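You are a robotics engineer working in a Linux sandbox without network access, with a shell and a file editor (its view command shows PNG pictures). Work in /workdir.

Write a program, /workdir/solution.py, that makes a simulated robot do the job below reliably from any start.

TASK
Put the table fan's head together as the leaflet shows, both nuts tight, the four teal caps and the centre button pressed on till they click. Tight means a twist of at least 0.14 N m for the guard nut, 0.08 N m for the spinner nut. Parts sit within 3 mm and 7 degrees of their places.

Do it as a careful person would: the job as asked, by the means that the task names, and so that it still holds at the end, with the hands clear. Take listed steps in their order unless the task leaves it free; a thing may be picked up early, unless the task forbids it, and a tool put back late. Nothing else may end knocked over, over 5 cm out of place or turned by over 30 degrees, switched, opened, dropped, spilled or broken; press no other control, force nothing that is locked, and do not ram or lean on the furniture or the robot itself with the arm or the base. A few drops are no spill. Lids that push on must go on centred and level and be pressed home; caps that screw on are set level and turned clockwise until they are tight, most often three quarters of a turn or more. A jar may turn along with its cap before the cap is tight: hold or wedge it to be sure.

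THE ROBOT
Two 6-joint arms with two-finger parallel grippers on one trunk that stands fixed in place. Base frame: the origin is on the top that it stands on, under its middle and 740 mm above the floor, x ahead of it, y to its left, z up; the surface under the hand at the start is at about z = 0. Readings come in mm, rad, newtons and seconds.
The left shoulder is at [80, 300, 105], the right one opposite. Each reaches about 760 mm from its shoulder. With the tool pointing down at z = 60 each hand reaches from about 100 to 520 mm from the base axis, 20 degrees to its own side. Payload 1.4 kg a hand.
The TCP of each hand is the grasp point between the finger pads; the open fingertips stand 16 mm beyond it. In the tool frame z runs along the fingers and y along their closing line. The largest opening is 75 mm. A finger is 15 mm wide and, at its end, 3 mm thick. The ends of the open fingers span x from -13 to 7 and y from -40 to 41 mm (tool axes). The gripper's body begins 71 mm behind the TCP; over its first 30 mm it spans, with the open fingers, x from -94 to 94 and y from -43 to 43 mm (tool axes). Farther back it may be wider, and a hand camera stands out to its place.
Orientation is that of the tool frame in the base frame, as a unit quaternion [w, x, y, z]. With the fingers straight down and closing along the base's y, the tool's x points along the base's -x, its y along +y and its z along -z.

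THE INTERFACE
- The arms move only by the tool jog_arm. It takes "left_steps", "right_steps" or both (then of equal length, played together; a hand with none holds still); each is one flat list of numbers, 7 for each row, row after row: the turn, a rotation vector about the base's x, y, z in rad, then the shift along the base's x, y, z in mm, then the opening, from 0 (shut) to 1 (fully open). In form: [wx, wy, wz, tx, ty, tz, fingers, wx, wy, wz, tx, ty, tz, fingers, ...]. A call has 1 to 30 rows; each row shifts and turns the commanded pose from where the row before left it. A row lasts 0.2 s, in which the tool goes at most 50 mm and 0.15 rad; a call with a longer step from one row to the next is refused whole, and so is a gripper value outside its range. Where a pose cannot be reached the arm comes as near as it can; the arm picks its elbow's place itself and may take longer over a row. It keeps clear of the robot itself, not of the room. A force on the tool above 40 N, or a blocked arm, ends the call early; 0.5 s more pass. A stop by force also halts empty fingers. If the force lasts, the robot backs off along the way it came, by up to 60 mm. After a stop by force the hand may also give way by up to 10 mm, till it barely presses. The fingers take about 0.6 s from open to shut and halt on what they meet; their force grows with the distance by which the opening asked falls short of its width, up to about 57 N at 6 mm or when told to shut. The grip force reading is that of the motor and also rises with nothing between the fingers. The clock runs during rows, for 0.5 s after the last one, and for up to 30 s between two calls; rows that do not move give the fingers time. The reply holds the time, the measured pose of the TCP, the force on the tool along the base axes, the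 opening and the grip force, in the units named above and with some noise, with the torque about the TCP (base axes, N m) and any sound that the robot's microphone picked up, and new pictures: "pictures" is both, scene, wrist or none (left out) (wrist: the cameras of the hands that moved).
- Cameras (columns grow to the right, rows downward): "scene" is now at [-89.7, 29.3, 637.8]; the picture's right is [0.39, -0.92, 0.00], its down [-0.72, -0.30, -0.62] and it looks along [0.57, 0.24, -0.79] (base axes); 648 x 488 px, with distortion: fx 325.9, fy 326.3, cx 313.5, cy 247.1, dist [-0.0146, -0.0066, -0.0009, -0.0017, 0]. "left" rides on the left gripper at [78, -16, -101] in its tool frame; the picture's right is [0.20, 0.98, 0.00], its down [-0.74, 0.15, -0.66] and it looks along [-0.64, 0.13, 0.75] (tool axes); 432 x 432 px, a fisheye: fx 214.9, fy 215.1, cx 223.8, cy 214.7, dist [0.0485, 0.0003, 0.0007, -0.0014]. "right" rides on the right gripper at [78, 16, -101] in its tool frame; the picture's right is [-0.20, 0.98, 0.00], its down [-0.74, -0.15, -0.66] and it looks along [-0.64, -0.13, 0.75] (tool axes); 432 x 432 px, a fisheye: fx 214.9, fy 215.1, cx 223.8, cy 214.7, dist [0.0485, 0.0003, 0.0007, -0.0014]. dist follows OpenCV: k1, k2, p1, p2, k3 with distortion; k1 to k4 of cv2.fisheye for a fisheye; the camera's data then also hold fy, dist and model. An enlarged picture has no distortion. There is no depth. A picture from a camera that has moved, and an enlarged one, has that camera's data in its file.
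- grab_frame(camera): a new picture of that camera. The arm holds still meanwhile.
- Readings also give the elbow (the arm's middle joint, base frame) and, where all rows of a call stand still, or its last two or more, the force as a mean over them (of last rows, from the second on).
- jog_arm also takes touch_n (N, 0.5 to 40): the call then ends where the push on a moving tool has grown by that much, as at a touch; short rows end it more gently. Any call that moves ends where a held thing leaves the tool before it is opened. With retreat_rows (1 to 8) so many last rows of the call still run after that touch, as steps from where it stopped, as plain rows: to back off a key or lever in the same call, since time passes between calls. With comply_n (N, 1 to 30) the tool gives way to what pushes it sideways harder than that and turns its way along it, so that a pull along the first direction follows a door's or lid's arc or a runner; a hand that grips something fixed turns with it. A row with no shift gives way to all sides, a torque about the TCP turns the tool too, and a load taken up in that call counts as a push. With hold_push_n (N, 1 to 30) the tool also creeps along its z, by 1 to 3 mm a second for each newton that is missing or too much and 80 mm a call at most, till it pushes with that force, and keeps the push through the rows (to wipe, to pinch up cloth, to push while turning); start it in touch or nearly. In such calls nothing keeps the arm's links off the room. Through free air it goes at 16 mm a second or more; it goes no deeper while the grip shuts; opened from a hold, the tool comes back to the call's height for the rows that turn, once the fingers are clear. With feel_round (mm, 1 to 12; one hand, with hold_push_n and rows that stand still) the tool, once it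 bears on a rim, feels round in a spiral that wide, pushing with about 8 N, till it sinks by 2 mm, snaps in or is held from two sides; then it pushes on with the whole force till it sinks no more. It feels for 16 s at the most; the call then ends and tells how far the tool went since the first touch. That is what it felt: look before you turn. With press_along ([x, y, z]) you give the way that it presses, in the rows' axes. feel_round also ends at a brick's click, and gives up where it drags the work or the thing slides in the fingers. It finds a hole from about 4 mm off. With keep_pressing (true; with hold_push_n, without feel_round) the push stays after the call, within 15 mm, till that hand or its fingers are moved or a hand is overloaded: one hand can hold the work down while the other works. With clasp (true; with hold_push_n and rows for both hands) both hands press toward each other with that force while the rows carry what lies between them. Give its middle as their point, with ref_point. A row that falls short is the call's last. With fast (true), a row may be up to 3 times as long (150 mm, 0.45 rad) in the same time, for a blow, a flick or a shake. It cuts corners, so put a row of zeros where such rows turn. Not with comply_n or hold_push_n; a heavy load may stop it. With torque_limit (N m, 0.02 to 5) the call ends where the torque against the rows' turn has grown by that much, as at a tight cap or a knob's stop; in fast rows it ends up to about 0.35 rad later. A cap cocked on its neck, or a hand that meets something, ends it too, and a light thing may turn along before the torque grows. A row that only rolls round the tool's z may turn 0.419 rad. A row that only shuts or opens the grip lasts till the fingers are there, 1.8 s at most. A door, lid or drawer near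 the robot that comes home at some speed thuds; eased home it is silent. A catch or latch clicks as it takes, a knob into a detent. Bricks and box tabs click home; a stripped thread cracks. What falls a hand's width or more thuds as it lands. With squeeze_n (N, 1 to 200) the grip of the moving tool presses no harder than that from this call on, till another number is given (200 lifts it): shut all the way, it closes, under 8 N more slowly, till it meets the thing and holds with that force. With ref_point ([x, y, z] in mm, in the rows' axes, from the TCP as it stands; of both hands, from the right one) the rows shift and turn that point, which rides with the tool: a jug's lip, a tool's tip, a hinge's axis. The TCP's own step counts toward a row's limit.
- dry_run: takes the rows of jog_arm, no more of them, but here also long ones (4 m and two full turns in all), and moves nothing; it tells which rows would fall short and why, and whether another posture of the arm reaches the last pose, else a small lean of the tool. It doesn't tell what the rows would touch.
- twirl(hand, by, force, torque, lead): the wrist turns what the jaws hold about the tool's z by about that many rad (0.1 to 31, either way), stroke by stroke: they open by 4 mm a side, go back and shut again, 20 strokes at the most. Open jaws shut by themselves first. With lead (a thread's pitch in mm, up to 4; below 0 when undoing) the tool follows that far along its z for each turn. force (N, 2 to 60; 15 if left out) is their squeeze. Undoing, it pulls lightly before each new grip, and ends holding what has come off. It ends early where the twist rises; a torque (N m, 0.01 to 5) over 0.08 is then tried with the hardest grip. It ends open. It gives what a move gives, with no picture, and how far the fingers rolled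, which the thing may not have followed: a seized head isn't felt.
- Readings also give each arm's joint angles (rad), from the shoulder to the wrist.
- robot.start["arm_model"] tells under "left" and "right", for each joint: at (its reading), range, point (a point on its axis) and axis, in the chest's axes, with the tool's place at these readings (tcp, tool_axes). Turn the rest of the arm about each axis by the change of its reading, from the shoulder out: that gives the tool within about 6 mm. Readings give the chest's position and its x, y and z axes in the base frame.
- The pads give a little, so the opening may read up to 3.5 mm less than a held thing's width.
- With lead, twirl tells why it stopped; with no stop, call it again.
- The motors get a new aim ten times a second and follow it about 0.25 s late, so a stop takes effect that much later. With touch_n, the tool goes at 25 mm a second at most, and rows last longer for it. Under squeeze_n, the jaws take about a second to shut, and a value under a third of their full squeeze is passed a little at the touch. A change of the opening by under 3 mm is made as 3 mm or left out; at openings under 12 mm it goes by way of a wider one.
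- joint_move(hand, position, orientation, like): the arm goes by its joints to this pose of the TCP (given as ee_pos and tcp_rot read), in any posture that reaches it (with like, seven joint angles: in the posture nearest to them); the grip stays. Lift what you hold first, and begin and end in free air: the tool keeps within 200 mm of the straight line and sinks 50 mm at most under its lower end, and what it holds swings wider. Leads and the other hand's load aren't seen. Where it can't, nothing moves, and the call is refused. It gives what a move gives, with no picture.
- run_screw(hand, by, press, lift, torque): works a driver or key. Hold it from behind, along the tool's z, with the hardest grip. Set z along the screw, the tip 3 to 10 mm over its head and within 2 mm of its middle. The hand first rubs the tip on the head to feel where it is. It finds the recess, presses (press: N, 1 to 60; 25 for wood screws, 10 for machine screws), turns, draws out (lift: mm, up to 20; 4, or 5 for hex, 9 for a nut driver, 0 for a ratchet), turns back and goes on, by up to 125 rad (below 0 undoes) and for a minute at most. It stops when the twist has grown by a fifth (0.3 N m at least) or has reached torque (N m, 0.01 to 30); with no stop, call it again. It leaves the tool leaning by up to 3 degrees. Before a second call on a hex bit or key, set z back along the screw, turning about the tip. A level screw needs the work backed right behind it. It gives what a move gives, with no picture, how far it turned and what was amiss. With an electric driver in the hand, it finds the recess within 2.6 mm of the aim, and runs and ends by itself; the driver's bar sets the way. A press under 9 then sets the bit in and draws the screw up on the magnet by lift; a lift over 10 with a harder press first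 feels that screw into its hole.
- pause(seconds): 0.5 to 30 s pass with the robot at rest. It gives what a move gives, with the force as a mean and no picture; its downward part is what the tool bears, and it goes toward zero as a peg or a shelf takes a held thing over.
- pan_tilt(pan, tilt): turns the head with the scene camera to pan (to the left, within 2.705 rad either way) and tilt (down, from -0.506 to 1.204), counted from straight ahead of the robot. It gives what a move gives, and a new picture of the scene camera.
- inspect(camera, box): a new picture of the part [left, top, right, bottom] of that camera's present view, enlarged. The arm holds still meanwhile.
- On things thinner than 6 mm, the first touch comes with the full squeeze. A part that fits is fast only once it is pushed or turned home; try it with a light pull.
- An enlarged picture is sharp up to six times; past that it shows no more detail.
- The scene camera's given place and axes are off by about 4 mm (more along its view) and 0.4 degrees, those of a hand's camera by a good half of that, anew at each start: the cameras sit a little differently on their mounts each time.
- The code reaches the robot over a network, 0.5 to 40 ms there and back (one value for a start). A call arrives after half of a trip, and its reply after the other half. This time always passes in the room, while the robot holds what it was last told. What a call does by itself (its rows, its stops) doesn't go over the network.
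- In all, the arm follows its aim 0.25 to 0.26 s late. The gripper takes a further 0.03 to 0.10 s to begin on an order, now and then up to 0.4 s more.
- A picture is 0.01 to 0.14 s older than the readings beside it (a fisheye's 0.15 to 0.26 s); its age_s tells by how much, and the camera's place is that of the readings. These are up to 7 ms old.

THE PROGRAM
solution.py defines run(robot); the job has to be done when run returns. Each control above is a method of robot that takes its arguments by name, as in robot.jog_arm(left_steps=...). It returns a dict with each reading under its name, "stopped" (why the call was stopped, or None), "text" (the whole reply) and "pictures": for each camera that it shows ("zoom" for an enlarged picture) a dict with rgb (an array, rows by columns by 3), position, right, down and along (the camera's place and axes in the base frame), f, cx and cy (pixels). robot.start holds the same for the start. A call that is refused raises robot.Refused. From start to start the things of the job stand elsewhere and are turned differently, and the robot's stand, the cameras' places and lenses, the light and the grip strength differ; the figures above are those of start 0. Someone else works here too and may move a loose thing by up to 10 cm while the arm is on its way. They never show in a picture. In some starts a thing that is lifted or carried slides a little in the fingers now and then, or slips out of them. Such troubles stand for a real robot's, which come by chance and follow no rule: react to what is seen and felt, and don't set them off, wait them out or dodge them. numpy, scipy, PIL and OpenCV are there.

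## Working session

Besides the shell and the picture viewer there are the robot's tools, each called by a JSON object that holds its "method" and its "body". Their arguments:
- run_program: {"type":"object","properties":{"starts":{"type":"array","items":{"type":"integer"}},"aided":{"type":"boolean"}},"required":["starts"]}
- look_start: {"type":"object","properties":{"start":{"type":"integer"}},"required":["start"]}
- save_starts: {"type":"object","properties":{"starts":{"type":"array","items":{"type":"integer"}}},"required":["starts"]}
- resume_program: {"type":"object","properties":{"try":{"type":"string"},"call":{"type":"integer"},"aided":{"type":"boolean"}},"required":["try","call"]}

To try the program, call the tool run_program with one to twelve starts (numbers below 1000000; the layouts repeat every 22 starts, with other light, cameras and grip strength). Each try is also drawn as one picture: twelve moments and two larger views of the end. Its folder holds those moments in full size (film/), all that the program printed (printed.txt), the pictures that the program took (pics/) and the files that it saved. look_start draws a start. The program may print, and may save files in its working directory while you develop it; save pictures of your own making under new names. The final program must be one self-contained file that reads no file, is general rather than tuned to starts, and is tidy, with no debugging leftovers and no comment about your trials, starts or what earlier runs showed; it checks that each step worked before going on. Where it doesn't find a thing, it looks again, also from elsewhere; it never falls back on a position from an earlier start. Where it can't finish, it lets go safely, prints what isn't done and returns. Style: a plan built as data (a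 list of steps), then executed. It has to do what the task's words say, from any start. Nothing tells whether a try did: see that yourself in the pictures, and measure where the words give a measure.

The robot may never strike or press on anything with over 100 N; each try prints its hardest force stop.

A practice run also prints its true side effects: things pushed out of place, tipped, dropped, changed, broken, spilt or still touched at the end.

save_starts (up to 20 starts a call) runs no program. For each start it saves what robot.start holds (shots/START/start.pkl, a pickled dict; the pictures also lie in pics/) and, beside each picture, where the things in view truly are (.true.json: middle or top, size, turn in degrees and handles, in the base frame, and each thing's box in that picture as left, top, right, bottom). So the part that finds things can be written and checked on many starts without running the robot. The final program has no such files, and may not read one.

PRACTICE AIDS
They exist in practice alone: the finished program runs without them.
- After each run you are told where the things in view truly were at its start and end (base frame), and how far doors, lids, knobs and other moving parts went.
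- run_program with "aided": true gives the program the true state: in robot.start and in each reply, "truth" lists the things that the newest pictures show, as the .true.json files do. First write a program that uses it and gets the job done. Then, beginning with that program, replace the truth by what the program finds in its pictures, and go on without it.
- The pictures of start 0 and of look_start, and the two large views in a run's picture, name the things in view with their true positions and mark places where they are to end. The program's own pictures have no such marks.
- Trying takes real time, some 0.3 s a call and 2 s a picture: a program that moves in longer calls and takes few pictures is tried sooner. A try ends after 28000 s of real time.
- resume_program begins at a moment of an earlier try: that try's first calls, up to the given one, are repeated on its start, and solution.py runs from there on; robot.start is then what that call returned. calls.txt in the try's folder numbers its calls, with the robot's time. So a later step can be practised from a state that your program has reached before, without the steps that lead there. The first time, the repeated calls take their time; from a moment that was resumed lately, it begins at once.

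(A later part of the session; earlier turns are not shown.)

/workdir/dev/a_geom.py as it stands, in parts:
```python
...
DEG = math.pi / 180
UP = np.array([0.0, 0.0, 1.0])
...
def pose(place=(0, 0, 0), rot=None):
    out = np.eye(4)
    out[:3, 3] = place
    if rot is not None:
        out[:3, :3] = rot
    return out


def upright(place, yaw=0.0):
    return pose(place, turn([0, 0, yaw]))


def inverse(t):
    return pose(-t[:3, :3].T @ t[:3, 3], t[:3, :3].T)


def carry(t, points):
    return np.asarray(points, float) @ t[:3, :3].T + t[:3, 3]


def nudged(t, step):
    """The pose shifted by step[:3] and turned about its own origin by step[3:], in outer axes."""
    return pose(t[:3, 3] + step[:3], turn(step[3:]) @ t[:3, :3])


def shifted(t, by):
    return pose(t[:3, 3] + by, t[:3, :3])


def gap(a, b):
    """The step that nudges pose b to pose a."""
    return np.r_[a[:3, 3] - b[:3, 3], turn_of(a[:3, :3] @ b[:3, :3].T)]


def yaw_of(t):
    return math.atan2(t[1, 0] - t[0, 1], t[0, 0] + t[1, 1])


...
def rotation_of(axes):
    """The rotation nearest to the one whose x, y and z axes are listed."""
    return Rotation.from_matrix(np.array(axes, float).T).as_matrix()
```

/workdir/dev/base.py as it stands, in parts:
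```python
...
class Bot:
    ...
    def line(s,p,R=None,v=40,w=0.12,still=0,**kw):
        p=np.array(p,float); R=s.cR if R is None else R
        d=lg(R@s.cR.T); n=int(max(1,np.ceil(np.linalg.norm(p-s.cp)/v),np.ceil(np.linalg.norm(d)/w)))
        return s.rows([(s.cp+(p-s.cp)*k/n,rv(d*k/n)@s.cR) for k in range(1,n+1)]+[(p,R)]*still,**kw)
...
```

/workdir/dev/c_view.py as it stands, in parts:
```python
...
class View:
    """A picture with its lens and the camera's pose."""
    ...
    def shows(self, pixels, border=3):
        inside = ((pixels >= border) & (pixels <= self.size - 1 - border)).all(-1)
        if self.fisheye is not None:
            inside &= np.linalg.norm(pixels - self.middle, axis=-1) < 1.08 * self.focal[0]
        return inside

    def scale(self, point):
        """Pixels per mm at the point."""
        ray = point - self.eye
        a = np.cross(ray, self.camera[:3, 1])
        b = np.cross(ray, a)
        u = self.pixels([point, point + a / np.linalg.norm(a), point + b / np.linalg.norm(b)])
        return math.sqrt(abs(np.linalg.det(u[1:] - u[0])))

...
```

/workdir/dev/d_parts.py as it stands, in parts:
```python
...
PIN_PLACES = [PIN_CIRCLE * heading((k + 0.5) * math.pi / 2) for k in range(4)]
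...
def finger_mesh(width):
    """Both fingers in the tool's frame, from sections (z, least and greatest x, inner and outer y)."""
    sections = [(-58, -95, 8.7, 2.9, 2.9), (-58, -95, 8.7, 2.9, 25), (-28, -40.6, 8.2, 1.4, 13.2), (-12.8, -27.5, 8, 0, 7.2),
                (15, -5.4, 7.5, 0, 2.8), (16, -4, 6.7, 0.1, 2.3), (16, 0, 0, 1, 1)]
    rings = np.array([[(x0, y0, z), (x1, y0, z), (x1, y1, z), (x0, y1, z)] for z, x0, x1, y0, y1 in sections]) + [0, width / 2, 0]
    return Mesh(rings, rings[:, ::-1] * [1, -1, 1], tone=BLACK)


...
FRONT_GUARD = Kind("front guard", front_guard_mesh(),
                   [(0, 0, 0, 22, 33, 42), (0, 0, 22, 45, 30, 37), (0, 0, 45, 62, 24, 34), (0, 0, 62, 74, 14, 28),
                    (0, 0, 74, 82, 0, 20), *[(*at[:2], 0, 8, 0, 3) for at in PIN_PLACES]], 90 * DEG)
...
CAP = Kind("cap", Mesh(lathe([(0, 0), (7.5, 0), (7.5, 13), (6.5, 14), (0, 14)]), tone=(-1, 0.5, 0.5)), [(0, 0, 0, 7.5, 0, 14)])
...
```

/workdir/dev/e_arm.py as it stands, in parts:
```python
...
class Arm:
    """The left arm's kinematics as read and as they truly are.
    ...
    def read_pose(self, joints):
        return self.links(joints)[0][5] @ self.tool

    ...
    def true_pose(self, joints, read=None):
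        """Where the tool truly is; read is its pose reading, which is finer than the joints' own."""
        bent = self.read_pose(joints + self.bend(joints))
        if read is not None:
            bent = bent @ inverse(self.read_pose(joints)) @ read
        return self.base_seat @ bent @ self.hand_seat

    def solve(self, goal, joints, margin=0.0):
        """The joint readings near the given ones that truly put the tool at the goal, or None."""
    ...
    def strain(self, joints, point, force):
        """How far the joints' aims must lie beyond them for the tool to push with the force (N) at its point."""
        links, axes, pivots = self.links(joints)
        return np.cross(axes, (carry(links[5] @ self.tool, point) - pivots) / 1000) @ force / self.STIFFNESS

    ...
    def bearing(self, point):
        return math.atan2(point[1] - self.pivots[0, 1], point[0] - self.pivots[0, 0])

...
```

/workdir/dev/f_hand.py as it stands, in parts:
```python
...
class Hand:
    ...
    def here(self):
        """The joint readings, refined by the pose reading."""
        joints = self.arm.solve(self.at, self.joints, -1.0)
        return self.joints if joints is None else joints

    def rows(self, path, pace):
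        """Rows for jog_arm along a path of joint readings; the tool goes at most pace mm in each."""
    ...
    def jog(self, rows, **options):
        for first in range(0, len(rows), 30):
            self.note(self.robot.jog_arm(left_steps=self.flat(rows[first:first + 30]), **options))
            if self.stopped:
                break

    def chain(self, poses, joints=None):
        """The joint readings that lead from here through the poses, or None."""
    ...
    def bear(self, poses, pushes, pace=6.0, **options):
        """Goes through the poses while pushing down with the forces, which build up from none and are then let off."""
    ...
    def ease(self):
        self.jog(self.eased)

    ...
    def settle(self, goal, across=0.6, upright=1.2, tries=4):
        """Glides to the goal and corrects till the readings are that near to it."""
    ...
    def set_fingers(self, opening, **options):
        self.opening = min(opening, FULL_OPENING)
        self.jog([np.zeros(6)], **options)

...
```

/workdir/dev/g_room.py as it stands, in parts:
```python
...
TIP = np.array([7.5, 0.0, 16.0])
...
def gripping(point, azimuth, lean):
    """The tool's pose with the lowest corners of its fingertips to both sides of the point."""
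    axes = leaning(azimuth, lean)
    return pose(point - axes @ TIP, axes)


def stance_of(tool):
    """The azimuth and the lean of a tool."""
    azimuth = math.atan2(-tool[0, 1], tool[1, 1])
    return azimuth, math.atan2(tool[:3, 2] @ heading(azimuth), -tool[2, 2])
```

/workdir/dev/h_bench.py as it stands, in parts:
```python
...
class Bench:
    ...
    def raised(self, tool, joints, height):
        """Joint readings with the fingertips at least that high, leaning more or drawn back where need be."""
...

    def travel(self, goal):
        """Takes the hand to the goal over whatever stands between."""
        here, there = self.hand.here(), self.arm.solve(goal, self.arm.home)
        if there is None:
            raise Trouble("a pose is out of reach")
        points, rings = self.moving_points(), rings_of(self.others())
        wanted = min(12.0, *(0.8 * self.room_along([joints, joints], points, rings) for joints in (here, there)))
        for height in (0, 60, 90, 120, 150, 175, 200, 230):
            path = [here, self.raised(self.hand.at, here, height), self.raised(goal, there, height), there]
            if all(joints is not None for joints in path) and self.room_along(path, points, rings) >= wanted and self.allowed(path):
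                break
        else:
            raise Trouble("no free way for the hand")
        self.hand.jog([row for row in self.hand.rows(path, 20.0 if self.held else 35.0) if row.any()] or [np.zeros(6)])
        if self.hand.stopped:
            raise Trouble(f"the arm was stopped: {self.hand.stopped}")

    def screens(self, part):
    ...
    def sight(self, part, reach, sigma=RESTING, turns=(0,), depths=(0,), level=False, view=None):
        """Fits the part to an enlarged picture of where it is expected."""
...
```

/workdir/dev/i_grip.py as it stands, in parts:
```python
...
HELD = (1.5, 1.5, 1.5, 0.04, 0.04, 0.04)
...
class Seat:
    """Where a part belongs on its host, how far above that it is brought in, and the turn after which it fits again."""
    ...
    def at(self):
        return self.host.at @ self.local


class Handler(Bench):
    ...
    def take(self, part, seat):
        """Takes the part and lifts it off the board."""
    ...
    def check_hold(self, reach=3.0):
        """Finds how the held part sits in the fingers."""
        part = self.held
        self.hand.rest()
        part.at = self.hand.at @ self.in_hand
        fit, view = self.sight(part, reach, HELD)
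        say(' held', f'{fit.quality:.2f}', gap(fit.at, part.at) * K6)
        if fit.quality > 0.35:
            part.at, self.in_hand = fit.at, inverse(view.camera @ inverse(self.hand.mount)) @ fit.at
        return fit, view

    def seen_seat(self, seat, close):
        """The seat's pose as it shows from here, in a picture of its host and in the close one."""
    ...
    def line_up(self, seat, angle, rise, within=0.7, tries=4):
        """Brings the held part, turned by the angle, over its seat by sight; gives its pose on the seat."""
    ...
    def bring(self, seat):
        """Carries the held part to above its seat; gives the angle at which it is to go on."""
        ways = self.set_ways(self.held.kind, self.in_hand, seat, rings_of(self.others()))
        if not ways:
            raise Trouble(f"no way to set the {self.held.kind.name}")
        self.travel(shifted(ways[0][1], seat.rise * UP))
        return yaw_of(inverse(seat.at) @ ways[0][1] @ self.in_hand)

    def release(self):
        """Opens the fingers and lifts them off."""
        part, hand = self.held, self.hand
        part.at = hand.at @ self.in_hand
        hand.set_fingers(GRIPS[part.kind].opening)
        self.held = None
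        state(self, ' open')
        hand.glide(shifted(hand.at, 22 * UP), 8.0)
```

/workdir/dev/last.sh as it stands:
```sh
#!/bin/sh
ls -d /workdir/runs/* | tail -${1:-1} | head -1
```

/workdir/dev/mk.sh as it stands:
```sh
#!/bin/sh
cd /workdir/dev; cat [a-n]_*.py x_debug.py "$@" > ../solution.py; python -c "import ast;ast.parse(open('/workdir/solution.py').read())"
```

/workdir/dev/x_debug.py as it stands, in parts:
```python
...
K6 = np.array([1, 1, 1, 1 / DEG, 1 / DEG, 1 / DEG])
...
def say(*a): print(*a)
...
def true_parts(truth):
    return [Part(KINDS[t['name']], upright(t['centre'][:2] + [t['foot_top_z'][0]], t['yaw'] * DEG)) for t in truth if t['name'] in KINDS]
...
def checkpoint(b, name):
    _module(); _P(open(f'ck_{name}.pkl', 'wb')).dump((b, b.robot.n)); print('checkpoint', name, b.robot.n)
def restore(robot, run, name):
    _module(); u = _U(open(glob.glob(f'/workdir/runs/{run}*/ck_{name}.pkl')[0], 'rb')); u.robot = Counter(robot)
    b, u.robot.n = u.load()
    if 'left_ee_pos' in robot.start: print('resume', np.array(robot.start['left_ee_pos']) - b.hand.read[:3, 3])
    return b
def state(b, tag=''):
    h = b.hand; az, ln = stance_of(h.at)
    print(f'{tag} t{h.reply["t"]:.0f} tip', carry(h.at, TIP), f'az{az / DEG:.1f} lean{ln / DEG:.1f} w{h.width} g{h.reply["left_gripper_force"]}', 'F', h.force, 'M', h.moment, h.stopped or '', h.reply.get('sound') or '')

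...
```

{"method": "resume_program", "body": {"try": "021_start0", "call": 495, "aided": true}}

```text
start 0: the program ran to its end; ended at 755 s after 183 calls; force stops 0; side effects: fan spinner is still touched; picture: runs/024_start0/film.png
truly, at the start (base frame, mm): rear guard middle [775.0, 83.0, 35.0], turned -180.0 degrees; shaft spacer middle [535.0, 260.0, 24.0], turned -180.0 degrees; fan propeller middle [642.0, 231.0, 21.0], turned 180.0 degrees; front guard middle [221.0, 73.0, 32.0], turned 77.0 degrees; guard nut middle [490.0, 205.0, 17.0], turned 180.0 degrees; spinner nut middle [357.0, 158.0, 20.0], turned -179.0 degrees; guard cap middle [386.0, 199.0, 18.0], turned -38.0 degrees; guard cap middle [357.0, 261.0, 18.0], turned -67.0 degrees; guard cap middle [420.0, 123.0, 18.0], turned 45.0 degrees; guard cap middle [345.0, 224.0, 18.0], turned 142.0 degrees; centre button middle [228.0, 245.0, 18.0], turned 93.0 degrees; fan job board middle [510.0, 145.0, 21.0], turned 180.0 degrees; fan head leaflet middle [500.0, -171.0, 133.0], turned 177.0 degrees; fan housing middle [510.0, 100.0, 69.0], turned 180.0 degrees
truly, at the end (base frame, mm): rear guard middle [510.0, 100.0, 97.0], turned 178.0 degrees; shaft spacer middle [510.0, 100.0, 93.0], turned 162.0 degrees; fan propeller middle [508.0, 104.0, 108.0], turned 163.0 degrees; front guard middle [221.0, 73.0, 32.0], turned 77.0 degrees; guard nut middle [510.0, 100.0, 82.0], turned 99.0 degrees; spinner nut middle [510.0, 100.0, 133.0], turned -177.0 degrees; guard cap middle [386.0, 199.0, 18.0], turned -38.0 degrees; guard cap middle [357.0, 261.0, 18.0], turned -67.0 degrees; guard cap middle [420.0, 123.0, 18.0], turned 45.0 degrees; guard cap middle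 [345.0, 224.0, 18.0], turned 142.0 degrees; centre button middle [228.0, 245.0, 18.0], turned 93.0 degrees; fan housing middle [510.0, 100.0, 69.0], turned 179.0 degrees; fan job board middle [510.0, 145.0, 21.0], turned 180.0 degrees; fan head leaflet middle [500.0, -171.0, 133.0], turned 177.0 degrees
ise 16.940977634013663
 held 0.78 [-0.10 0.05 0.04 0.03 0.05 0.02]
 host 0.53 [0.20 -0.85 0.28 -0.26 -0.02 -0.81]
 miss [1.08 -0.26 -17.32 -0.84 -1.16 0.01]
eased t699 tip [509.87 98.92 135.74] az-24.4 lean31.6 w28.6 g34.4 F [-2.70 1.10 -1.50] M [-0.01 -0.02 0.00]  
down t704 tip [510.23 99.68 112.42] az-24.0 lean32.1 w28.6 g34.3 F [0.40 -0.30 1.30] M [-0.01 0.04 0.00]  
 held 0.78 [0.06 -0.03 -0.00 -0.01 -0.03 -0.00]
 host 0.51 [0.64 0.08 0.46 0.10 0.06 0.19]
 miss [0.69 -0.02 -0.18 0.09 0.05 -0.00]
 open t706 tip [511.25 98.81 113.25] az-24.0 lean32.6 w43.7 g0.1 F [1.20 -0.40 -0.90] M [0.02 0.01 -0.02]  
 host 0.52 [0.24 -0.37 0.55 0.03 0.17 -0.11]
propeller 0.78 [-0.43 -0.10 0.37 -0.04 -0.02 -17.38]
checkpoint propeller 623
spent {'jog_arm': (47, 83), 'dry_run': (6, 2), 'pause': (43, 46), 'inspect': (32, 21)} 156 cpu 5
take spinner nut merit 34.0 [-25.54 30.00]
 seen 0.83 [-0.09 -0.67 1.81 -0.05 0.20 0.67]
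 seen 0.80 [-0.10 -0.43 -0.08 0.00 0.42 -0.01]
 down t725 tip [357.05 157.19 15.15] az-25.5 lean30.0 w38.6 g0.0 F [0.90 0.50 0.30] M [-0.01 -0.01 -0.03]  
 shut t727 tip [357.18 156.81 15.54] az-25.6 lean30.1 w24.9 g28.4 F [-0.20 -0.10 -0.30] M [0.02 0.01 0.03]  
 lifted t728 tip [356.08 157.99 28.11] az-25.7 lean29.6 w24.9 g27.8 F [0.60 -0.90 -0.10] M [0.04 -0.02 0.01]  
 held 0.76 [-0.00 0.37 0.74 -0.17 0.50 -0.13]
 held 0.68 [0.32 -0.10 -0.22 0.07 -0.12 0.12]
 host 0.59 [1.30 1.22 0.72 0.05 0.08 0.16]
 miss [1.47 4.15 -6.17 0.15 0.89 0.00]
 held 0.69 [-0.07 -0.00 0.05 -0.06 -0.01 0.17]
 host 0.49 [0.74 -0.12 0.69 -0.06 0.12 -0.16]
 miss [0.91 -1.64 4.45 -0.18 -0.43 0.00]
 held 0.65 [0.12 -0.01 -0.08 0.10 0.01 -0.22]
 host 0.56 [0.17 -0.72 0.67 0.10 0.19 -0.10]
 miss [-0.39 -0.90 -0.04 0.06 0.06 -0.00]
 held 0.70 [-0.01 0.00 0.00 0.00 0.04 -0.10]
 host 0.56 [0.05 -0.76 0.60 0.10 0.25 -0.08]
 miss [0.03 -0.21 -0.01 0.05 0.09 -0.00]
checkpoint spinner_hover 673
entry t754 tip [509.94 98.98 126.74] az-24.0 lean29.8 w24.9 g27.6 F [-0.90 0.10 3.20] M [-0.07 -0.02 0.02]  
 rise 5.8279832544799035
 held 0.70 [-0.06 0.00 0.05 -0.14 -0.21 -0.31]
 host 0.57 [-0.03 -0.87 0.12 -0.06 0.09 -0.38]
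 miss [0.28 -0.09 -6.36 -0.25 -0.29 0.00]
eased t755 tip [510.50 99.18 127.45] az-24.0 lean30.0 w24.9 g27.7 F [-1.00 1.40 -2.90] M [-0.11 0.03 0.03]  
checkpoint spinner_on 678
spent {'jog_arm': (65, 107), 'dry_run': (9, 2), 'pause': (64, 66), 'inspect': (45, 29)} 212 cpu 7
spent {'jog_arm': (65, 107), 'dry_run': (9, 2), 'pause': (64, 66), 'inspect': (45, 29)} 212 cpu 7
```

```bash
cd /workdir; cat $(sh dev/last.sh)/printed.txt | grep -v host | head -48
```

```text
resume [0.10 -0.20 -0.10]
tight t603 tip [509.15 101.09 78.68] az16.8 lean30.7 w38.6 g28.4 F [-0.90 1.30 1.50] M [-0.21 -0.04 0.35]  
take spacer merit 33.5 [-4.80 30.00]
 seen 0.95 [-0.33 1.74 0.96 0.02 -0.21 -0.20]
 seen 0.96 [0.26 -0.02 0.02 0.06 -0.27 -1.30]
 down t623 tip [533.56 261.66 20.52] az-4.8 lean30.0 w28.6 g0.1 F [0.30 0.60 -0.40] M [0.01 0.01 0.03]  
 shut t625 tip [534.36 262.06 22.02] az-4.9 lean30.0 w14.0 g21.7 F [-0.30 0.40 0.50] M [0.00 0.03 -0.03]  
 lifted t626 tip [532.55 261.97 33.45] az-4.9 lean29.5 w14.0 g22.4 F [-0.70 -0.30 0.00] M [-0.03 0.03 0.00]  
 held 0.88 [-0.30 0.61 0.81 0.17 0.09 -0.07]
 held 0.87 [-0.04 0.02 0.02 -0.00 -0.04 -0.18]
 miss [-1.45 1.11 -8.71 0.46 0.99 -0.00]
 held 0.88 [0.17 -0.10 -0.14 0.02 0.05 -0.18]
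 miss [0.11 0.63 -1.55 -0.13 0.01 0.00]
checkpoint spacer_hover 534
entry t639 tip [509.37 100.82 110.12] az-23.9 lean28.2 w14.0 g22.3 F [1.60 -1.20 -0.70] M [-0.01 -0.03 0.00]  
 rise 20.554665551450526
 held 0.80 [-0.07 0.06 0.08 -0.04 -0.05 -0.03]
 miss [1.07 -0.39 -20.56 -0.89 -1.69 0.00]
eased t640 tip [510.09 100.11 118.40] az-24.0 lean29.1 w14.0 g22.0 F [-1.70 1.60 -1.00] M [0.01 -0.03 -0.01]  
down t645 tip [509.13 100.00 89.70] az-23.6 lean30.0 w14.0 g21.7 F [-0.20 1.40 0.60] M [-0.03 0.02 -0.01]  
 held 0.68 [0.25 -0.16 -0.16 0.15 0.14 0.25]
 miss [0.48 -0.24 -0.11 -0.19 -0.10 0.00]
 open t647 tip [510.12 99.54 91.93] az-23.6 lean30.4 w28.8 g0.1 F [0.00 0.50 -0.10] M [0.00 0.00 -0.01]  
spacer 0.78 [0.26 0.04 0.04 0.66 0.28 -20.16]
checkpoint spacer 551
spent {'jog_arm': (23, 46), 'dry_run': (3, 1), 'pause': (17, 19), 'inspect': (13, 8)} 77 cpu 2
take propeller merit 34.0 [-6.75 32.00]
 seen 0.79 [2.36 -2.49 0.63 0.04 0.03 -0.41]
 seen 0.83 [-0.02 -0.45 -0.33 0.21 0.10 -0.01]
 down t666 tip [644.51 227.78 26.69] az-6.8 lean32.3 w44.0 g0.1 F [0.10 0.90 0.20] M [0.01 0.01 -0.02]  
 shut t668 tip [643.81 227.58 25.03] az-6.7 lean31.7 w28.6 g33.7 F [-2.10 0.30 0.50] M [-0.01 0.02 0.01]  
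 lifted t670 tip [644.14 227.41 38.47] az-6.7 lean31.5 w28.6 g34.2 F [-3.10 0.00 -1.70] M [0.02 -0.01 -0.01]  
 held 0.80 [-0.87 -0.21 -0.01 0.26 0.30 0.04]
 held 0.75 [0.02 -0.02 -0.06 0.05 -0.01 0.07]
 miss [0.66 0.77 1.61 -0.61 -0.18 0.00]
 held 0.77 [-0.02 0.01 0.01 0.01 0.01 -0.03]
 miss [0.71 1.74 0.02 -0.30 0.14 -0.00]
 held 0.74 [0.02 -0.00 -0.01 0.02 -0.01 0.05]
 miss [-0.53 -0.04 3.17 0.24 -0.01 -0.00]
 held 0.76 [0.07 0.01 -0.02 -0.01 -0.03 0.01]
 miss [-0.25 -1.09 -1.59 0.22 0.09 -0.00]
 held 0.73 [-0.04 0.00 0.01 0.02 0.01 0.05]
 miss [0.05 -0.88 1.58 -0.00 -0.04 0.00]
checkpoint propeller_hover 605
entry t698 tip [509.60 99.39 129.37] az-24.2 lean30.8 w28.6 g34.4 F [2.00 0.00 1.00] M [0.00 0.02 0.00]  
 rise 16.940977634013663
 held 0.78 [-0.10 0.05 0.04 0.03 0.05 0.02]
 miss [1.08 -0.26 -17.32 -0.84 -1.16 0.01]
```

```bash
cd /workdir/dev; cat > x3.py <<'E'
def run(robot):
    b = restore(robot, '024', 'spinner_on'); h = b.hand; robot = b.robot; arm = b.arm
    P = {p.kind.name: p for p in b.parts}; H = P['housing']; G = P['rear guard']; N = P['spinner nut']
    seat = Seat(H, 107 * UP, 16); az0 = arm.bearing(H.place); z = 6.3; S = 56 * DEG; lean = 30 * DEG
    arc = lambda point, a, e: [gripping(point, t, lean) for t in np.linspace(a, e, 1 + math.ceil(abs(e - a) / 0.135))[1:]]
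    point = carry(h.at, TIP); poses = arc(point, stance_of(h.at)[0], az0 - S)
    h.bear([h.at] + poses, [2.5] * (1 + len(poses)), 20); h.ease(); state(b, 'first'); b.held = None
    for k in range(26):
        point = seat.at[:3, 3] + (z + 4) * UP
        h.opening = 37; h.jog([np.zeros(6)] + h.rows(h.chain(arc(point, stance_of(h.at)[0], az0 + S)), 30))
        if k % 3 == 0:
            N.at = upright(seat.at[:3, 3] + z * UP, 0)
            fit, v = b.sight(N, 4, (2, 2, 2, .01, .01, .3), turns=np.arange(4) * 9 * DEG); N.at = fit.at
            g = gap(fit.at, b.seen_seat(seat, v)); print('nut', f'{fit.quality:.2f}', g * K6, z); z = max(g[2], 0)
            checkpoint(b, f'stroke{k}')
        miss = carry(h.at, TIP) - point
        h.opening = 0; h.jog([np.zeros(6)] + h.rows(h.chain(arc(point, az0 + S, az0 - S)), 30) + [np.zeros(6)] * 2, squeeze_n=15, torque_limit=0.15)
        print(k, miss, end=''); state(b, 'turned'); z = max(0, z - 0.31)
        if h.stopped: break
    point = seat.at[:3, 3] + 4 * UP
    h.opening = 37; h.jog([np.zeros(6)] + h.rows(h.chain(arc(point, stance_of(h.at)[0], az0 + S)), 30)); h.settle(gripping(point, az0 + S, lean), 1.5, 1.5, 2)
    fit, v = b.sight(N, 4, (2, 2, 2, .01, .01, .3), turns=np.arange(4) * 9 * DEG); N.at = fit.at; print('nut', f'{fit.quality:.2f}', gap(fit.at, b.seen_seat(seat, v)) * K6)
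    checkpoint(b, 'tight')
    h.set_fingers(0, squeeze_n=200); t0 = h.at; az = stance_of(t0)[0]; q = h.here(); c = carry(t0, TIP)
    for k in range(1, 16):
        q2 = arm.solve(gripping(c, az - k * 4 * DEG, stance_of(t0)[1]), q); h.jog(h.rows([q, q2], 5) + [np.zeros(6)] * 2); q = q2
        print(k * 4, f'{(stance_of(h.at)[0] - az) / DEG:.1f}', h.moment, h.width, h.stopped)
        if h.stopped: break
E
sh mk.sh x3.py
```

```text
(no output)
```

{"method": "resume_program", "body": {"try": "024_start0", "call": 678, "aided": true}}

```text
start 0: the program ran to its end; ended at 972 s after 90 calls; force stops 0; side effects: fan spinner is still touched; picture: runs/025_start0/film.png
truly, at the start (base frame, mm): rear guard middle [775.0, 83.0, 35.0], turned -180.0 degrees; shaft spacer middle [535.0, 260.0, 24.0], turned -180.0 degrees; fan propeller middle [642.0, 231.0, 21.0], turned 180.0 degrees; front guard middle [221.0, 73.0, 32.0], turned 77.0 degrees; guard nut middle [490.0, 205.0, 17.0], turned 180.0 degrees; spinner nut middle [357.0, 158.0, 20.0], turned -179.0 degrees; guard cap middle [386.0, 199.0, 18.0], turned -38.0 degrees; guard cap middle [357.0, 261.0, 18.0], turned -67.0 degrees; guard cap middle [420.0, 123.0, 18.0], turned 45.0 degrees; guard cap middle [345.0, 224.0, 18.0], turned 142.0 degrees; centre button middle [228.0, 245.0, 18.0], turned 93.0 degrees; fan job board middle [510.0, 145.0, 21.0], turned 180.0 degrees; fan head leaflet middle [500.0, -171.0, 133.0], turned 177.0 degrees; fan housing middle [510.0, 100.0, 69.0], turned 180.0 degrees
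truly, at the end (base frame, mm): rear guard middle [510.0, 101.0, 97.0], turned 178.0 degrees; shaft spacer middle [510.0, 100.0, 93.0], turned 162.0 degrees; fan propeller middle [509.0, 105.0, 108.0], turned 163.0 degrees; front guard middle [221.0, 73.0, 32.0], turned 77.0 degrees; guard nut middle [510.0, 100.0, 82.0], turned 99.0 degrees; spinner nut middle [510.0, 101.0, 127.0], turned -177.0 degrees; guard cap middle [386.0, 199.0, 18.0], turned -38.0 degrees; guard cap middle [357.0, 261.0, 18.0], turned -67.0 degrees; guard cap middle [420.0, 123.0, 18.0], turned 45.0 degrees; guard cap middle [345.0, 224.0, 18.0], turned 142.0 degrees; centre button middle [228.0, 245.0, 18.0], turned 93.0 degrees; fan housing middle [510.0, 100.0, 69.0], turned 179.0 degrees; fan job board middle [510.0, 145.0, 21.0], turned 180.0 degrees; fan head leaflet middle [500.0, -171.0, 133.0], turned 177.0 degrees
20 125.96] az-80.1 lean30.1 w24.9 g13.9 F [-0.80 0.70 -0.10] M [-0.03 -0.08 0.04]  
11 [-0.57 2.20 -0.16]turned t871 tip [510.03 99.21 122.63] az-79.7 lean29.8 w24.9 g14.4 F [-4.00 0.30 -0.10] M [0.02 -0.09 0.02]  
 host 0.50 [0.01 1.05 0.32 -0.07 0.00 0.03]
nut 0.74 [-0.18 -0.04 2.70 -0.38 -0.39 -169.60] 2.9153273623682376
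checkpoint stroke12 721
12 [0.61 1.37 2.74]turned t883 tip [510.02 98.29 126.77] az-79.8 lean30.2 w24.4 g13.2 F [-1.50 0.70 0.20] M [0.00 -0.08 0.01]  
13 [0.01 2.06 -1.52]turned t892 tip [510.35 97.74 120.02] az-80.0 lean29.5 w24.9 g13.4 F [-1.10 -0.10 0.10] M [0.00 -0.10 -0.02]  
14 [-1.08 2.18 3.91]turned t901 tip [509.78 98.69 127.55] az-79.7 lean30.5 w25.2 g13.6 F [-0.80 -0.20 1.20] M [0.04 0.04 0.02]  
 host 0.43 [0.03 1.18 0.28 -0.11 0.05 0.02]
nut 0.76 [-0.43 -0.38 1.96 -0.31 -0.28 -145.68] 1.7661479276515517
checkpoint stroke15 730
15 [1.81 0.79 -2.55]turned t912 tip [510.17 97.82 121.33] az-79.9 lean30.2 w24.9 g13.5 F [2.10 -0.70 1.10] M [0.01 -0.04 -0.03]  
16 [-2.10 2.61 0.80]turned t920 tip [509.65 99.82 123.43] az-79.3 lean29.7 w24.6 g12.9 F [-1.40 0.20 -0.40] M [0.03 -0.02 -0.02]  
17 [0.41 -0.52 -0.13]turned t929 tip [509.81 98.75 123.26] az-79.5 lean30.0 w24.9 g14.4 F [0.50 -0.10 1.00] M [-0.04 0.07 0.03]  
 host 0.45 [-0.03 1.09 0.41 -0.06 0.05 0.03]
nut 0.70 [-0.24 -0.02 0.90 -0.45 -0.29 -156.91] 1.028349260720638
checkpoint stroke18 739
   >> ['stopped in row 16 (left hand): the torque grew by the amount asked; the commanded pose is now the measured one']
18 [0.56 1.63 0.52]turned t940 tip [509.88 99.22 122.43] az-72.8 lean30.1 w24.6 g11.5 F [-0.40 -1.60 1.90] M [-0.01 0.06 -0.07] stopped in row 16 (left hand): the torque grew by the amount asked; the commanded pose is now the measured one 
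 host 0.46 [0.04 1.69 0.61 -0.15 0.05 0.03]
nut 0.72 [-0.31 -0.01 0.67 -0.42 -0.39 -140.69]
checkpoint tight 752
4 -1.7 [-0.01 0.07 0.30] 24.6 None
8 -5.8 [-0.01 -0.11 0.29] 24.4 None
12 -10.5 [0.12 0.07 0.17] 24.1 None
16 -13.7 [0.23 0.15 0.46] 23.8 None
20 -16.6 [0.03 0.10 0.59] 24.1 None
24 -20.4 [-0.13 -0.09 0.49] 24.1 None
28 -24.3 [0.32 0.04 0.62] 24.1 None
32 -29.6 [0.14 -0.14 0.33] 23.5 None
36 -34.0 [-0.03 -0.08 0.19] 23.2 None
40 -37.4 [0.10 0.05 0.36] 23.0 None
44 -40.6 [0.08 0.05 0.47] 23.2 None
48 -45.0 [0.14 -0.07 0.38] 22.7 None
52 -51.5 [0.15 -0.02 0.02] 21.3 None
56 -55.4 [0.16 -0.11 0.04] 20.7 None
60 -59.3 [0.11 -0.18 0.21] 19.9 None
spent {'jog_arm': (60, 307), 'pause': (14, 10), 'inspect': (16, 12)} 495 cpu 4
```

```bash
cd /workdir; cat $(sh dev/last.sh)/printed.txt | grep -v host | head -30 | cut -c1-170
```

```text
resume [0.10 -0.10 -0.20]
first t758 tip [509.77 98.28 127.02] az-80.2 lean29.7 w24.9 g27.0 F [-2.10 1.50 -1.10] M [0.02 -0.14 0.01]  
nut 0.71 [-0.12 -0.17 6.56 -0.21 -0.39 -161.60] 6.3
checkpoint stroke0 684
0 [1.65 0.84 3.21]turned t769 tip [510.19 98.19 127.99] az-79.9 lean30.2 w25.2 g14.0 F [-1.10 0.50 -0.20] M [-0.01 0.11 0.02]  
1 [0.16 3.20 1.29]turned t778 tip [509.77 97.94 128.10] az-79.7 lean30.3 w24.4 g12.5 F [0.50 0.10 0.10] M [0.01 0.05 0.04]  
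2 [-0.96 -0.63 -0.46]turned t786 tip [510.03 99.72 127.30] az-79.6 lean29.8 w24.9 g13.4 F [-1.00 -0.20 -0.30] M [0.04 -0.09 0.00]  
nut 0.74 [-0.25 -0.14 5.60 -0.26 -0.35 -174.23] 5.62663174814096
checkpoint stroke3 693
3 [1.14 0.63 0.36]turned t797 tip [510.34 98.48 123.42] az-79.8 lean29.9 w25.2 g14.4 F [-0.80 -1.40 0.40] M [0.00 0.08 0.05]  
4 [-0.66 2.32 4.13]turned t806 tip [509.67 98.37 129.20] az-79.2 lean30.2 w24.9 g13.3 F [-0.40 0.40 0.30] M [-0.01 0.08 0.03]  
5 [-1.09 0.04 -2.15]turned t815 tip [510.07 99.92 123.58] az-79.6 lean29.2 w24.6 g15.9 F [-1.50 -0.80 -0.30] M [-0.05 -0.07 0.02]  
nut 0.73 [0.04 -0.04 4.41 0.39 0.47 176.12] 4.673612978235135
checkpoint stroke6 702
6 [1.16 0.85 3.51]turned t825 tip [510.23 98.06 125.87] az-79.6 lean30.4 w24.9 g13.6 F [-1.20 -0.30 0.00] M [-0.01 0.00 0.01]  
7 [-0.47 2.83 0.07]turned t834 tip [510.19 98.95 124.70] az-79.9 lean29.3 w25.2 g13.7 F [-1.10 -0.50 -0.30] M [0.04 -0.11 0.00]  
8 [0.17 -0.27 1.56]turned t843 tip [510.08 98.77 127.60] az-79.6 lean30.1 w24.6 g11.5 F [-0.50 -0.50 -0.70] M [0.02 0.00 0.04]  
nut 0.72 [-0.33 -0.19 3.85 -0.29 -0.23 -158.59] 3.478112162563683
checkpoint stroke9 711
9 [-0.44 1.62 -2.24]turned t853 tip [509.72 98.97 120.28] az-79.6 lean29.5 w24.6 g14.1 F [-2.20 0.20 0.30] M [0.02 -0.11 -0.02]  
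10 [1.12 0.93 5.04]turned t862 tip [510.28 98.20 125.96] az-80.1 lean30.1 w24.9 g13.9 F [-0.80 0.70 -0.10] M [-0.03 -0.08 0.04]  
11 [-0.57 2.20 -0.16]turned t871 tip [510.03 99.21 122.63] az-79.7 lean29.8 w24.9 g14.4 F [-4.00 0.30 -0.10] M [0.02 -0.09 0.02]  
nut 0.74 [-0.18 -0.04 2.70 -0.38 -0.39 -169.60] 2.9153273623682376
checkpoint stroke12 721
12 [0.61 1.37 2.74]turned t883 tip [510.02 98.29 126.77] az-79.8 lean30.2 w24.4 g13.2 F [-1.50 0.70 0.20] M [0.00 -0.08 0.01]  
13 [0.01 2.06 -1.52]turned t892 tip [510.35 97.74 120.02] az-80.0 lean29.5 w24.9 g13.4 F [-1.10 -0.10 0.10] M [0.00 -0.10 -0.02]  
14 [-1.08 2.18 3.91]turned t901 tip [509.78 98.69 127.55] az-79.7 lean30.5 w25.2 g13.6 F [-0.80 -0.20 1.20] M [0.04 0.04 0.02]  
nut 0.76 [-0.43 -0.38 1.96 -0.31 -0.28 -145.68] 1.7661479276515517
checkpoint stroke15 730
15 [1.81 0.79 -2.55]turned t912 tip [510.17 97.82 121.33] az-79.9 lean30.2 w24.9 g13.5 F [2.10 -0.70 1.10] M [0.01 -0.04 -0.03]  
```

```bash
cd /workdir/dev; cat > f_hand.py <<'E'


# ---------------------------------------------------------------- the hand and its camera

FULL_OPENING = 75.0
STILL = np.zeros(6)


class Trouble(Exception):
    """A move or a step has not gone as it should."""


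def camera_of(picture):
    return pose(picture["position"], rotation_of([picture["right"], picture["down"], picture["along"]]))


class Hand:
    """The left hand, moved and seen in true coordinates.

    aim holds the joint angles that were last commanded, and lag how far they are to lie beyond those that are wanted.
    """

    def __init__(self, robot):
        self.robot, self.arm, self.opening = robot, Arm(robot.start), FULL_OPENING
        self.note(robot.pause(seconds=0.5))
        self.aim, self.lag = self.here(), np.zeros(6)
        self.lens = robot.grab_frame(camera="left")["pictures"]["left"]
        self.mount = inverse(self.read) @ camera_of(self.lens)

    def note(self, reply):
        w, x, y, z = reply["left_tcp_rot"]
        self.read = pose(reply["left_ee_pos"], Rotation.from_quat([x, y, z, w]).as_matrix())
        self.joints = np.array(reply["left_joint angles"])[self.arm.moving]
        self.force, self.moment = np.array(reply.get("left_mean force", reply["left_force"])), np.array(reply["left_moment"])
        self.width, self.stopped, self.reply = reply["left_gripper_width"], reply["stopped"], reply

    def rest(self):
        """Waits till the arm stands still."""
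        stopped = self.stopped
        for _ in range(5):
            before = self.read
            self.note(self.robot.pause(seconds=0.5))
            if np.linalg.norm(gap(self.read, before)[:3]) < 0.8:
                break
        self.stopped = stopped

    @property
    def at(self):
        return self.arm.true_pose(self.joints, self.read)

    @property
    def tip(self):
        return carry(self.at, TIP)

    def here(self):
        """The joint readings, refined by the pose reading."""
        joints = self.arm.solve(self.at, self.joints, -1.0)
        return self.joints if joints is None else joints

    def trim(self, share=1.0):
        """Learns the lag from where the arm has come to rest in free air."""
        self.lag = self.lag + share * (self.aim - self.here() - self.lag)

    def rows(self, path, pace):
        """Rows for jog_arm along a path of joint angles, and the angles after each; the tool goes at most pace mm in a row."""
        rows, stops = [], []
        for start, end in zip(path, path[1:]):
            count = 1
            while np.abs(end - start).max() > 1e-6:
                joints = [start + (end - start) * k / count for k in range(count + 1)]
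                poses = [self.arm.read_pose(angles) for angles in joints]
                steps = np.array([gap(b, a) for a, b in zip(poses, poses[1:])])
                excess = max(np.linalg.norm(steps[:, :3], axis=1).max() / pace, np.linalg.norm(steps[:, 3:], axis=1).max() / 0.145)
                if excess <= 1:
                    rows, stops = rows + list(steps), stops + joints[1:]
                    break
                count = max(count + 1, int(count * excess))
        return rows, stops

    def flat(self, rows):
        return [float(value) for row in rows for value in (*row[3:], *row[:3], self.opening / FULL_OPENING)]

    def drive(self, path, pace=20.0, before=0, after=1, **options):
        """Commands a path of joint angles, with so many still rows before and after it."""
        low, high = self.arm.limits.T
        rows, stops = self.rows([self.aim, *(np.clip(joints + self.lag, low + 0.01, high - 0.01) for joints in path)], pace)
        stops = [self.aim] * before + stops + [stops[-1] if stops else self.aim] * after
        rows = [STILL] * before + rows + [STILL] * after
        for first in range(0, len(rows), 30):
            self.note(self.robot.jog_arm(left_steps=self.flat(rows[first:first + 30]), **options))
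            self.aim = self.here() if self.stopped else stops[:first + 30][-1]
            if self.stopped:
                break

    def chain(self, poses):
        """The joint angles that lead from here through the poses."""
        path = [self.joints]
        for goal in poses:
            path.append(self.arm.solve(goal, path[-1]))
            if path[-1] is None:
                raise Trouble("a pose is out of reach")
        return path[1:]

    def follow(self, poses, pace=20.0, pushes=None, **options):
        """Goes through the poses; at each it pushes down with its one of the pushes (N)."""
        path = self.chain(poses)
        if pushes is not None:
            path = [joints + self.arm.strain(joints, TIP, -push * UP) for joints, push in zip(path, pushes)]
        self.drive(path, pace, **options)

    def glide(self, goal, pace=20.0, **options):
        """Moves along a straight line."""
        self.follow(between(self.at, goal), pace, **options)

    def settle(self, goal, across=0.6, upright=1.2, tries=4):
        """Glides to the goal, in free air, and corrects till the readings are that near to it."""
        for _ in range(tries + 1):
            miss = gap(goal, self.at)
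            if self.stopped or math.hypot(*miss[:2]) < across and abs(miss[2]) < upright and np.linalg.norm(miss[3:]) < DEG:
                break
            self.trim(0.8)
            self.glide(goal, 8.0)

    def set_fingers(self, opening, **options):
        self.opening = min(opening, FULL_OPENING)
        self.drive([], **options)

    def view_of(self, picture):
        view = View(picture, self.at @ self.mount)
        view.joints, view.read = self.joints, self.read
        return view

    def frame(self):
        return self.view_of(self.robot.grab_frame(camera="left")["pictures"]["left"])

    def zoom(self, points, border=4.0):
        """An enlarged view of the points and a border (mm) around them, or None if they are out of sight."""
        wide = View(self.lens, self.at @ self.mount)
        pixels = wide.pixels(points)
        pixels = pixels[wide.shows(pixels)]
        if len(pixels) < 0.3 * len(points):
            return None
        middle = (pixels.min(0) + pixels.max(0)) / 2
        half = max(np.ptp(pixels, axis=0).max() / 2 + border * wide.scale(np.mean(points, 0)), 30)
        box = np.clip(np.r_[middle - half, middle + half], 0, np.tile(wide.size - 1, 2))
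        return self.view_of(self.robot.inspect(camera="left", box=[float(edge) for edge in box])["pictures"]["zoom"])

    def fingers(self):
        return finger_mesh(self.width), self.at


def between(start, goal, length=12.0, angle=0.1):
    """Poses along the straight line from start (left out) to goal."""
    step = gap(goal, start)
    count = math.ceil(max(np.linalg.norm(step[:3]) / length, np.linalg.norm(step[3:]) / angle, 1e-6))
    return [nudged(start, step * k / count) for k in range(1, count + 1)]
E
python - <<'E'
s=open('h_bench.py').read()
s=s.replace("""        self.hand.jog([row for row in self.hand.rows(path, 20.0 if self.held else 35.0) if row.any()] or [np.zeros(6)])
        if self.hand.stopped:
            raise Trouble(f"the arm was stopped: {self.hand.stopped}")
""","""        self.hand.drive(path[1:], 22.0 if self.held else 35.0, after=0)
        if self.hand.stopped:
            raise Trouble(f"the arm was stopped: {self.hand.stopped}")
        self.hand.rest()
        self.hand.trim(0.4)
""")
open('h_bench.py','w').write(s)
s=open('i_grip.py').read()
s=s.replace("        self.hand.rest()\n        part.at = self.hand.at @ self.in_hand","        part.at = self.hand.at @ self.in_hand")
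open('i_grip.py','w').write(s)
s=open('x_debug.py').read()
s=s.replace("    b, u.robot.n = u.load()\n","    b, u.robot.n = u.load()\n    if not hasattr(b.hand, 'aim'): b.hand.aim, b.hand.lag = b.hand.here(), np.zeros(6)\n")
open('x_debug.py','w').write(s)
E
cat > x3.py <<'E'
def insert(b, seat, entry, push=3.0):
    h = b.hand; part = b.held
    a = b.bring(seat); home = b.line_up(seat, a, entry + 5)
    checkpoint(b, part.kind.name.split()[0] + '_hover')
    tool = lambda rise: home @ pose(rise * UP) @ inverse(b.in_hand)
    h.trim(); h.follow([tool(entry - 2)] * 2, 4, [0, push]); state(b, 'entry'); print(' rise', (h.at @ b.in_hand)[2, 3] - home[2, 3]); b.line_up(seat, a, 0, tries=0)
    return a, home
def look(b, part, seat):
    fit, v = b.sight(part, 3, HELD); say(part.kind.name, f'{fit.quality:.2f}', gap(fit.at, b.seen_seat(seat, v)) * K6)
    part.at = seat.host.at @ upright(seat.local[:3, 3], yaw_of(inverse(seat.host.at) @ fit.at))
def run(robot):
    b = restore(robot, '025', 'tight'); h = b.hand; robot = b.robot; arm = b.arm
    P = {p.kind.name: p for p in b.parts}; H = P['housing']; G = P['rear guard']; N = P['spinner nut']; F = P['front guard']
    h.glide(shifted(h.at, 22 * UP)); N.at = H.at @ upright(107 * UP, 0)
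    seat = Seat(G, 34 * UP, 24, 90 * DEG)
    b.take(F, seat); a, home = insert(b, seat, 14, 2)
    h.follow([home @ pose(-1 * UP) @ inverse(b.in_hand)] * 2, 4, [0, 1.5]); state(b, 'down'); b.line_up(seat, a, 0, tries=0)
    h.follow([home @ inverse(b.in_hand)]); b.release(); look(b, F, seat); checkpoint(b, 'front')
    cap = [p for p in b.parts if p.kind is CAP][0]
    seat = Seat(G, max(PIN_PLACES, key=lambda at: -carry(G.at, at)[0] + carry(G.at, at)[1]) + 37 * UP, 20)
    b.take(cap, seat); a, home = insert(b, seat, 11); checkpoint(b, 'cap_on')
    tool = h.at
    for push in (5, 8, 11, 14, 17, 20, 24):
        h.follow([tool], 6, [push], after=3); state(b, f'push{push}')
        if len(h.reply['text'].split('\n')) > 21: break
    b.line_up(seat, a, 0, tries=0)
    h.follow([h.at], 10); b.release(); look(b, cap, seat); checkpoint(b, 'cap')
E
sh mk.sh x3.py
```

```text
(no output)
```

{"method": "resume_program", "body": {"try": "025_start0", "call": 752, "aided": true}}

```text
start 0: the program crashed; ended at 953 s after 0 calls; force stops 0; side effects: none; picture: runs/026_start0/film.png
truly, at the start (base frame, mm): rear guard middle [775.0, 83.0, 35.0], turned -180.0 degrees; shaft spacer middle [535.0, 260.0, 24.0], turned -180.0 degrees; fan propeller middle [642.0, 231.0, 21.0], turned 180.0 degrees; front guard middle [221.0, 73.0, 32.0], turned 77.0 degrees; guard nut middle [490.0, 205.0, 17.0], turned 180.0 degrees; spinner nut middle [357.0, 158.0, 20.0], turned -179.0 degrees; guard cap middle [386.0, 199.0, 18.0], turned -38.0 degrees; guard cap middle [357.0, 261.0, 18.0], turned -67.0 degrees; guard cap middle [420.0, 123.0, 18.0], turned 45.0 degrees; guard cap middle [345.0, 224.0, 18.0], turned 142.0 degrees; centre button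 middle [228.0, 245.0, 18.0], turned 93.0 degrees; fan job board middle [510.0, 145.0, 21.0], turned 180.0 degrees; fan head leaflet middle [500.0, -171.0, 133.0], turned 177.0 degrees; fan housing middle [510.0, 100.0, 69.0], turned 180.0 degrees
truly, at the end (base frame, mm): rear guard middle [510.0, 100.0, 97.0], turned 178.0 degrees; shaft spacer middle [510.0, 100.0, 93.0], turned 162.0 degrees; fan propeller middle [509.0, 104.0, 108.0], turned 163.0 degrees; front guard middle [221.0, 73.0, 32.0], turned 77.0 degrees; guard nut middle [510.0, 100.0, 82.0], turned 99.0 degrees; spinner nut middle [510.0, 100.0, 127.0], turned -177.0 degrees; guard cap middle [386.0, 199.0, 18.0], turned -38.0 degrees; guard cap middle [357.0, 261.0, 18.0], turned -67.0 degrees; guard cap middle [420.0, 123.0, 18.0], turned 45.0 degrees; guard cap middle [345.0, 224.0, 18.0], turned 142.0 degrees; centre button middle [228.0, 245.0, 18.0], turned 93.0 degrees; fan housing middle [510.0, 100.0, 69.0], turned 179.0 degrees; fan job board middle [510.0, 145.0, 21.0], turned 180.0 degrees; fan head leaflet middle [500.0, -171.0, 133.0], turned 177.0 degrees
resume [0.00 -0.10 0.20]
Traceback (most recent call last):
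  File "solution.py", line 1210, in run
    h.glide(shifted(h.at, 22 * UP)); N.at = H.at @ upright(107 * UP, 0)
    ~~~~~~~^^^^^^^^^^^^^^^^^^^^^^^^
  File "solution.py", line 714, in glide
    self.follow(between(self.at, goal), pace, **options)
    ~~~~~~~~~~~^^^^^^^^^^^^^^^^^^^^^^^^^^^^^^^^^^^^^^^^^
  File "solution.py", line 707, in follow
    path = self.chain(poses)
  File "solution.py", line 702, in chain
    raise Trouble("a pose is out of reach")
<run_path>.Trouble: a pose is out of reach
spent {} 314 cpu 1
```

```bash
cd /workdir; cat $(sh dev/last.sh)/printed.txt | head -40 | cut -c1-170
```

```text
resume [0.00 -0.10 0.20]
Traceback (most recent call last):
  File "solution.py", line 1210, in run
    h.glide(shifted(h.at, 22 * UP)); N.at = H.at @ upright(107 * UP, 0)
    ~~~~~~~^^^^^^^^^^^^^^^^^^^^^^^^
  File "solution.py", line 714, in glide
    self.follow(between(self.at, goal), pace, **options)
    ~~~~~~~~~~~^^^^^^^^^^^^^^^^^^^^^^^^^^^^^^^^^^^^^^^^^
  File "solution.py", line 707, in follow
    path = self.chain(poses)
  File "solution.py", line 702, in chain
    raise Trouble("a pose is out of reach")
<run_path>.Trouble: a pose is out of reach
spent {} 314 cpu 1
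```

```bash
cd /workdir/dev; python - <<'E'
s=open('h_bench.py').read()
s=s.replace("""    def travel(self, goal):""","""    def rise(self, by):
        \"\"\"Lifts the empty fingers straight up.\"\"\"
        hand = self.hand
        path = [self.raised(hand.at, hand.joints, hand.tip[2] + by * share) for share in (0.5, 1.0)]
        hand.drive([joints for joints in path if joints is not None], 10.0, after=0)

    def travel(self, goal):""")
open('h_bench.py','w').write(s)
s=open('i_grip.py').read()
s=s.replace("        hand.glide(shifted(hand.at, 22 * UP), 8.0)\n","        self.rise(22)\n")
open('i_grip.py','w').write(s)
s=open('x3.py').read()
s=s.replace("h.glide(shifted(h.at, 22 * UP));","b.rise(22);")
open('x3.py','w').write(s)
E
sh mk.sh x3.py
```

```text
(no output)
```

{"method": "resume_program", "body": {"try": "025_start0", "call": 752, "aided": true}}

```text
start 0: the program crashed; ended at 960 s after 6 calls; force stops 0; side effects: none; picture: runs/027_start0/film.png
truly, at the start (base frame, mm): rear guard middle [775.0, 83.0, 35.0], turned -180.0 degrees; shaft spacer middle [535.0, 260.0, 24.0], turned -180.0 degrees; fan propeller middle [642.0, 231.0, 21.0], turned 180.0 degrees; front guard middle [221.0, 73.0, 32.0], turned 77.0 degrees; guard nut middle [490.0, 205.0, 17.0], turned 180.0 degrees; spinner nut middle [357.0, 158.0, 20.0], turned -179.0 degrees; guard cap middle [386.0, 199.0, 18.0], turned -38.0 degrees; guard cap middle [357.0, 261.0, 18.0], turned -67.0 degrees; guard cap middle [420.0, 123.0, 18.0], turned 45.0 degrees; guard cap middle [345.0, 224.0, 18.0], turned 142.0 degrees; centre button middle [228.0, 245.0, 18.0], turned 93.0 degrees; fan job board middle [510.0, 145.0, 21.0], turned 180.0 degrees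; fan head leaflet middle [500.0, -171.0, 133.0], turned 177.0 degrees; fan housing middle [510.0, 100.0, 69.0], turned 180.0 degrees
truly, at the end (base frame, mm): rear guard middle [510.0, 100.0, 97.0], turned 178.0 degrees; shaft spacer middle [510.0, 100.0, 93.0], turned 162.0 degrees; fan propeller middle [509.0, 104.0, 108.0], turned 163.0 degrees; front guard middle [222.0, 135.0, 32.0], turned 75.0 degrees; guard nut middle [510.0, 100.0, 82.0], turned 99.0 degrees; spinner nut middle [510.0, 100.0, 127.0], turned -177.0 degrees; guard cap middle [386.0, 199.0, 18.0], turned -38.0 degrees; guard cap middle [357.0, 261.0, 18.0], turned -67.0 degrees; guard cap middle [420.0, 123.0, 18.0], turned 45.0 degrees; guard cap middle [345.0, 224.0, 18.0], turned 142.0 degrees; centre button middle [228.0, 245.0, 18.0], turned 93.0 degrees; fan head leaflet middle [500.0, -171.0, 133.0], turned 177.0 degrees; fan housing middle [510.0, 100.0, 69.0], turned 179.0 degrees; fan job board middle [510.0, 145.0, 21.0], turned 180.0 degrees
resume [0.20 -0.30 -0.10]
take front guard merit 33.5 [-54.64 33.00]
 seen 0.07 [-12.98 -0.79 0.63 -0.20 -0.14 -0.84]
Traceback (most recent call last):
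  File "solution.py", line 1218, in run
    b.take(F, seat); a, home = insert(b, seat, 14, 2)
    ~~~~~~^^^^^^^^^
  File "solution.py", line 1087, in take
    raise Trouble(f"the {part.kind.name} is not where it was")
<run_path>.Trouble: the front guard is not where it was
spent {'jog_arm': (2, 4), 'dry_run': (2, 1), 'pause': (1, 1), 'inspect': (1, 1)} 8 cpu 2
```

```bash
cd /workdir; cat $(sh dev/last.sh)/printed.txt | head -40 | cut -c1-170
```

```text
resume [0.20 -0.30 -0.10]
take front guard merit 33.5 [-54.64 33.00]
 seen 0.07 [-12.98 -0.79 0.63 -0.20 -0.14 -0.84]
Traceback (most recent call last):
  File "solution.py", line 1218, in run
    b.take(F, seat); a, home = insert(b, seat, 14, 2)
    ~~~~~~^^^^^^^^^
  File "solution.py", line 1087, in take
    raise Trouble(f"the {part.kind.name} is not where it was")
<run_path>.Trouble: the front guard is not where it was
spent {'jog_arm': (2, 4), 'dry_run': (2, 1), 'pause': (1, 1), 'inspect': (1, 1)} 8 cpu 2
```

```bash
cd /workdir/dev; python - <<'E'
s=open('x3.py').read()
s=s.replace("    b.take(F, seat); a, home","""    try: b.take(F, seat)
    except Trouble:
        F.at = [p for p in true_parts(robot.grab_frame(camera='left')['truth']) if p.kind is FRONT_GUARD][0].at; b.take(F, seat)
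    a, home""")
open('x3.py','w').write(s)
E
sh mk.sh x3.py
```

```text
(no output)
```

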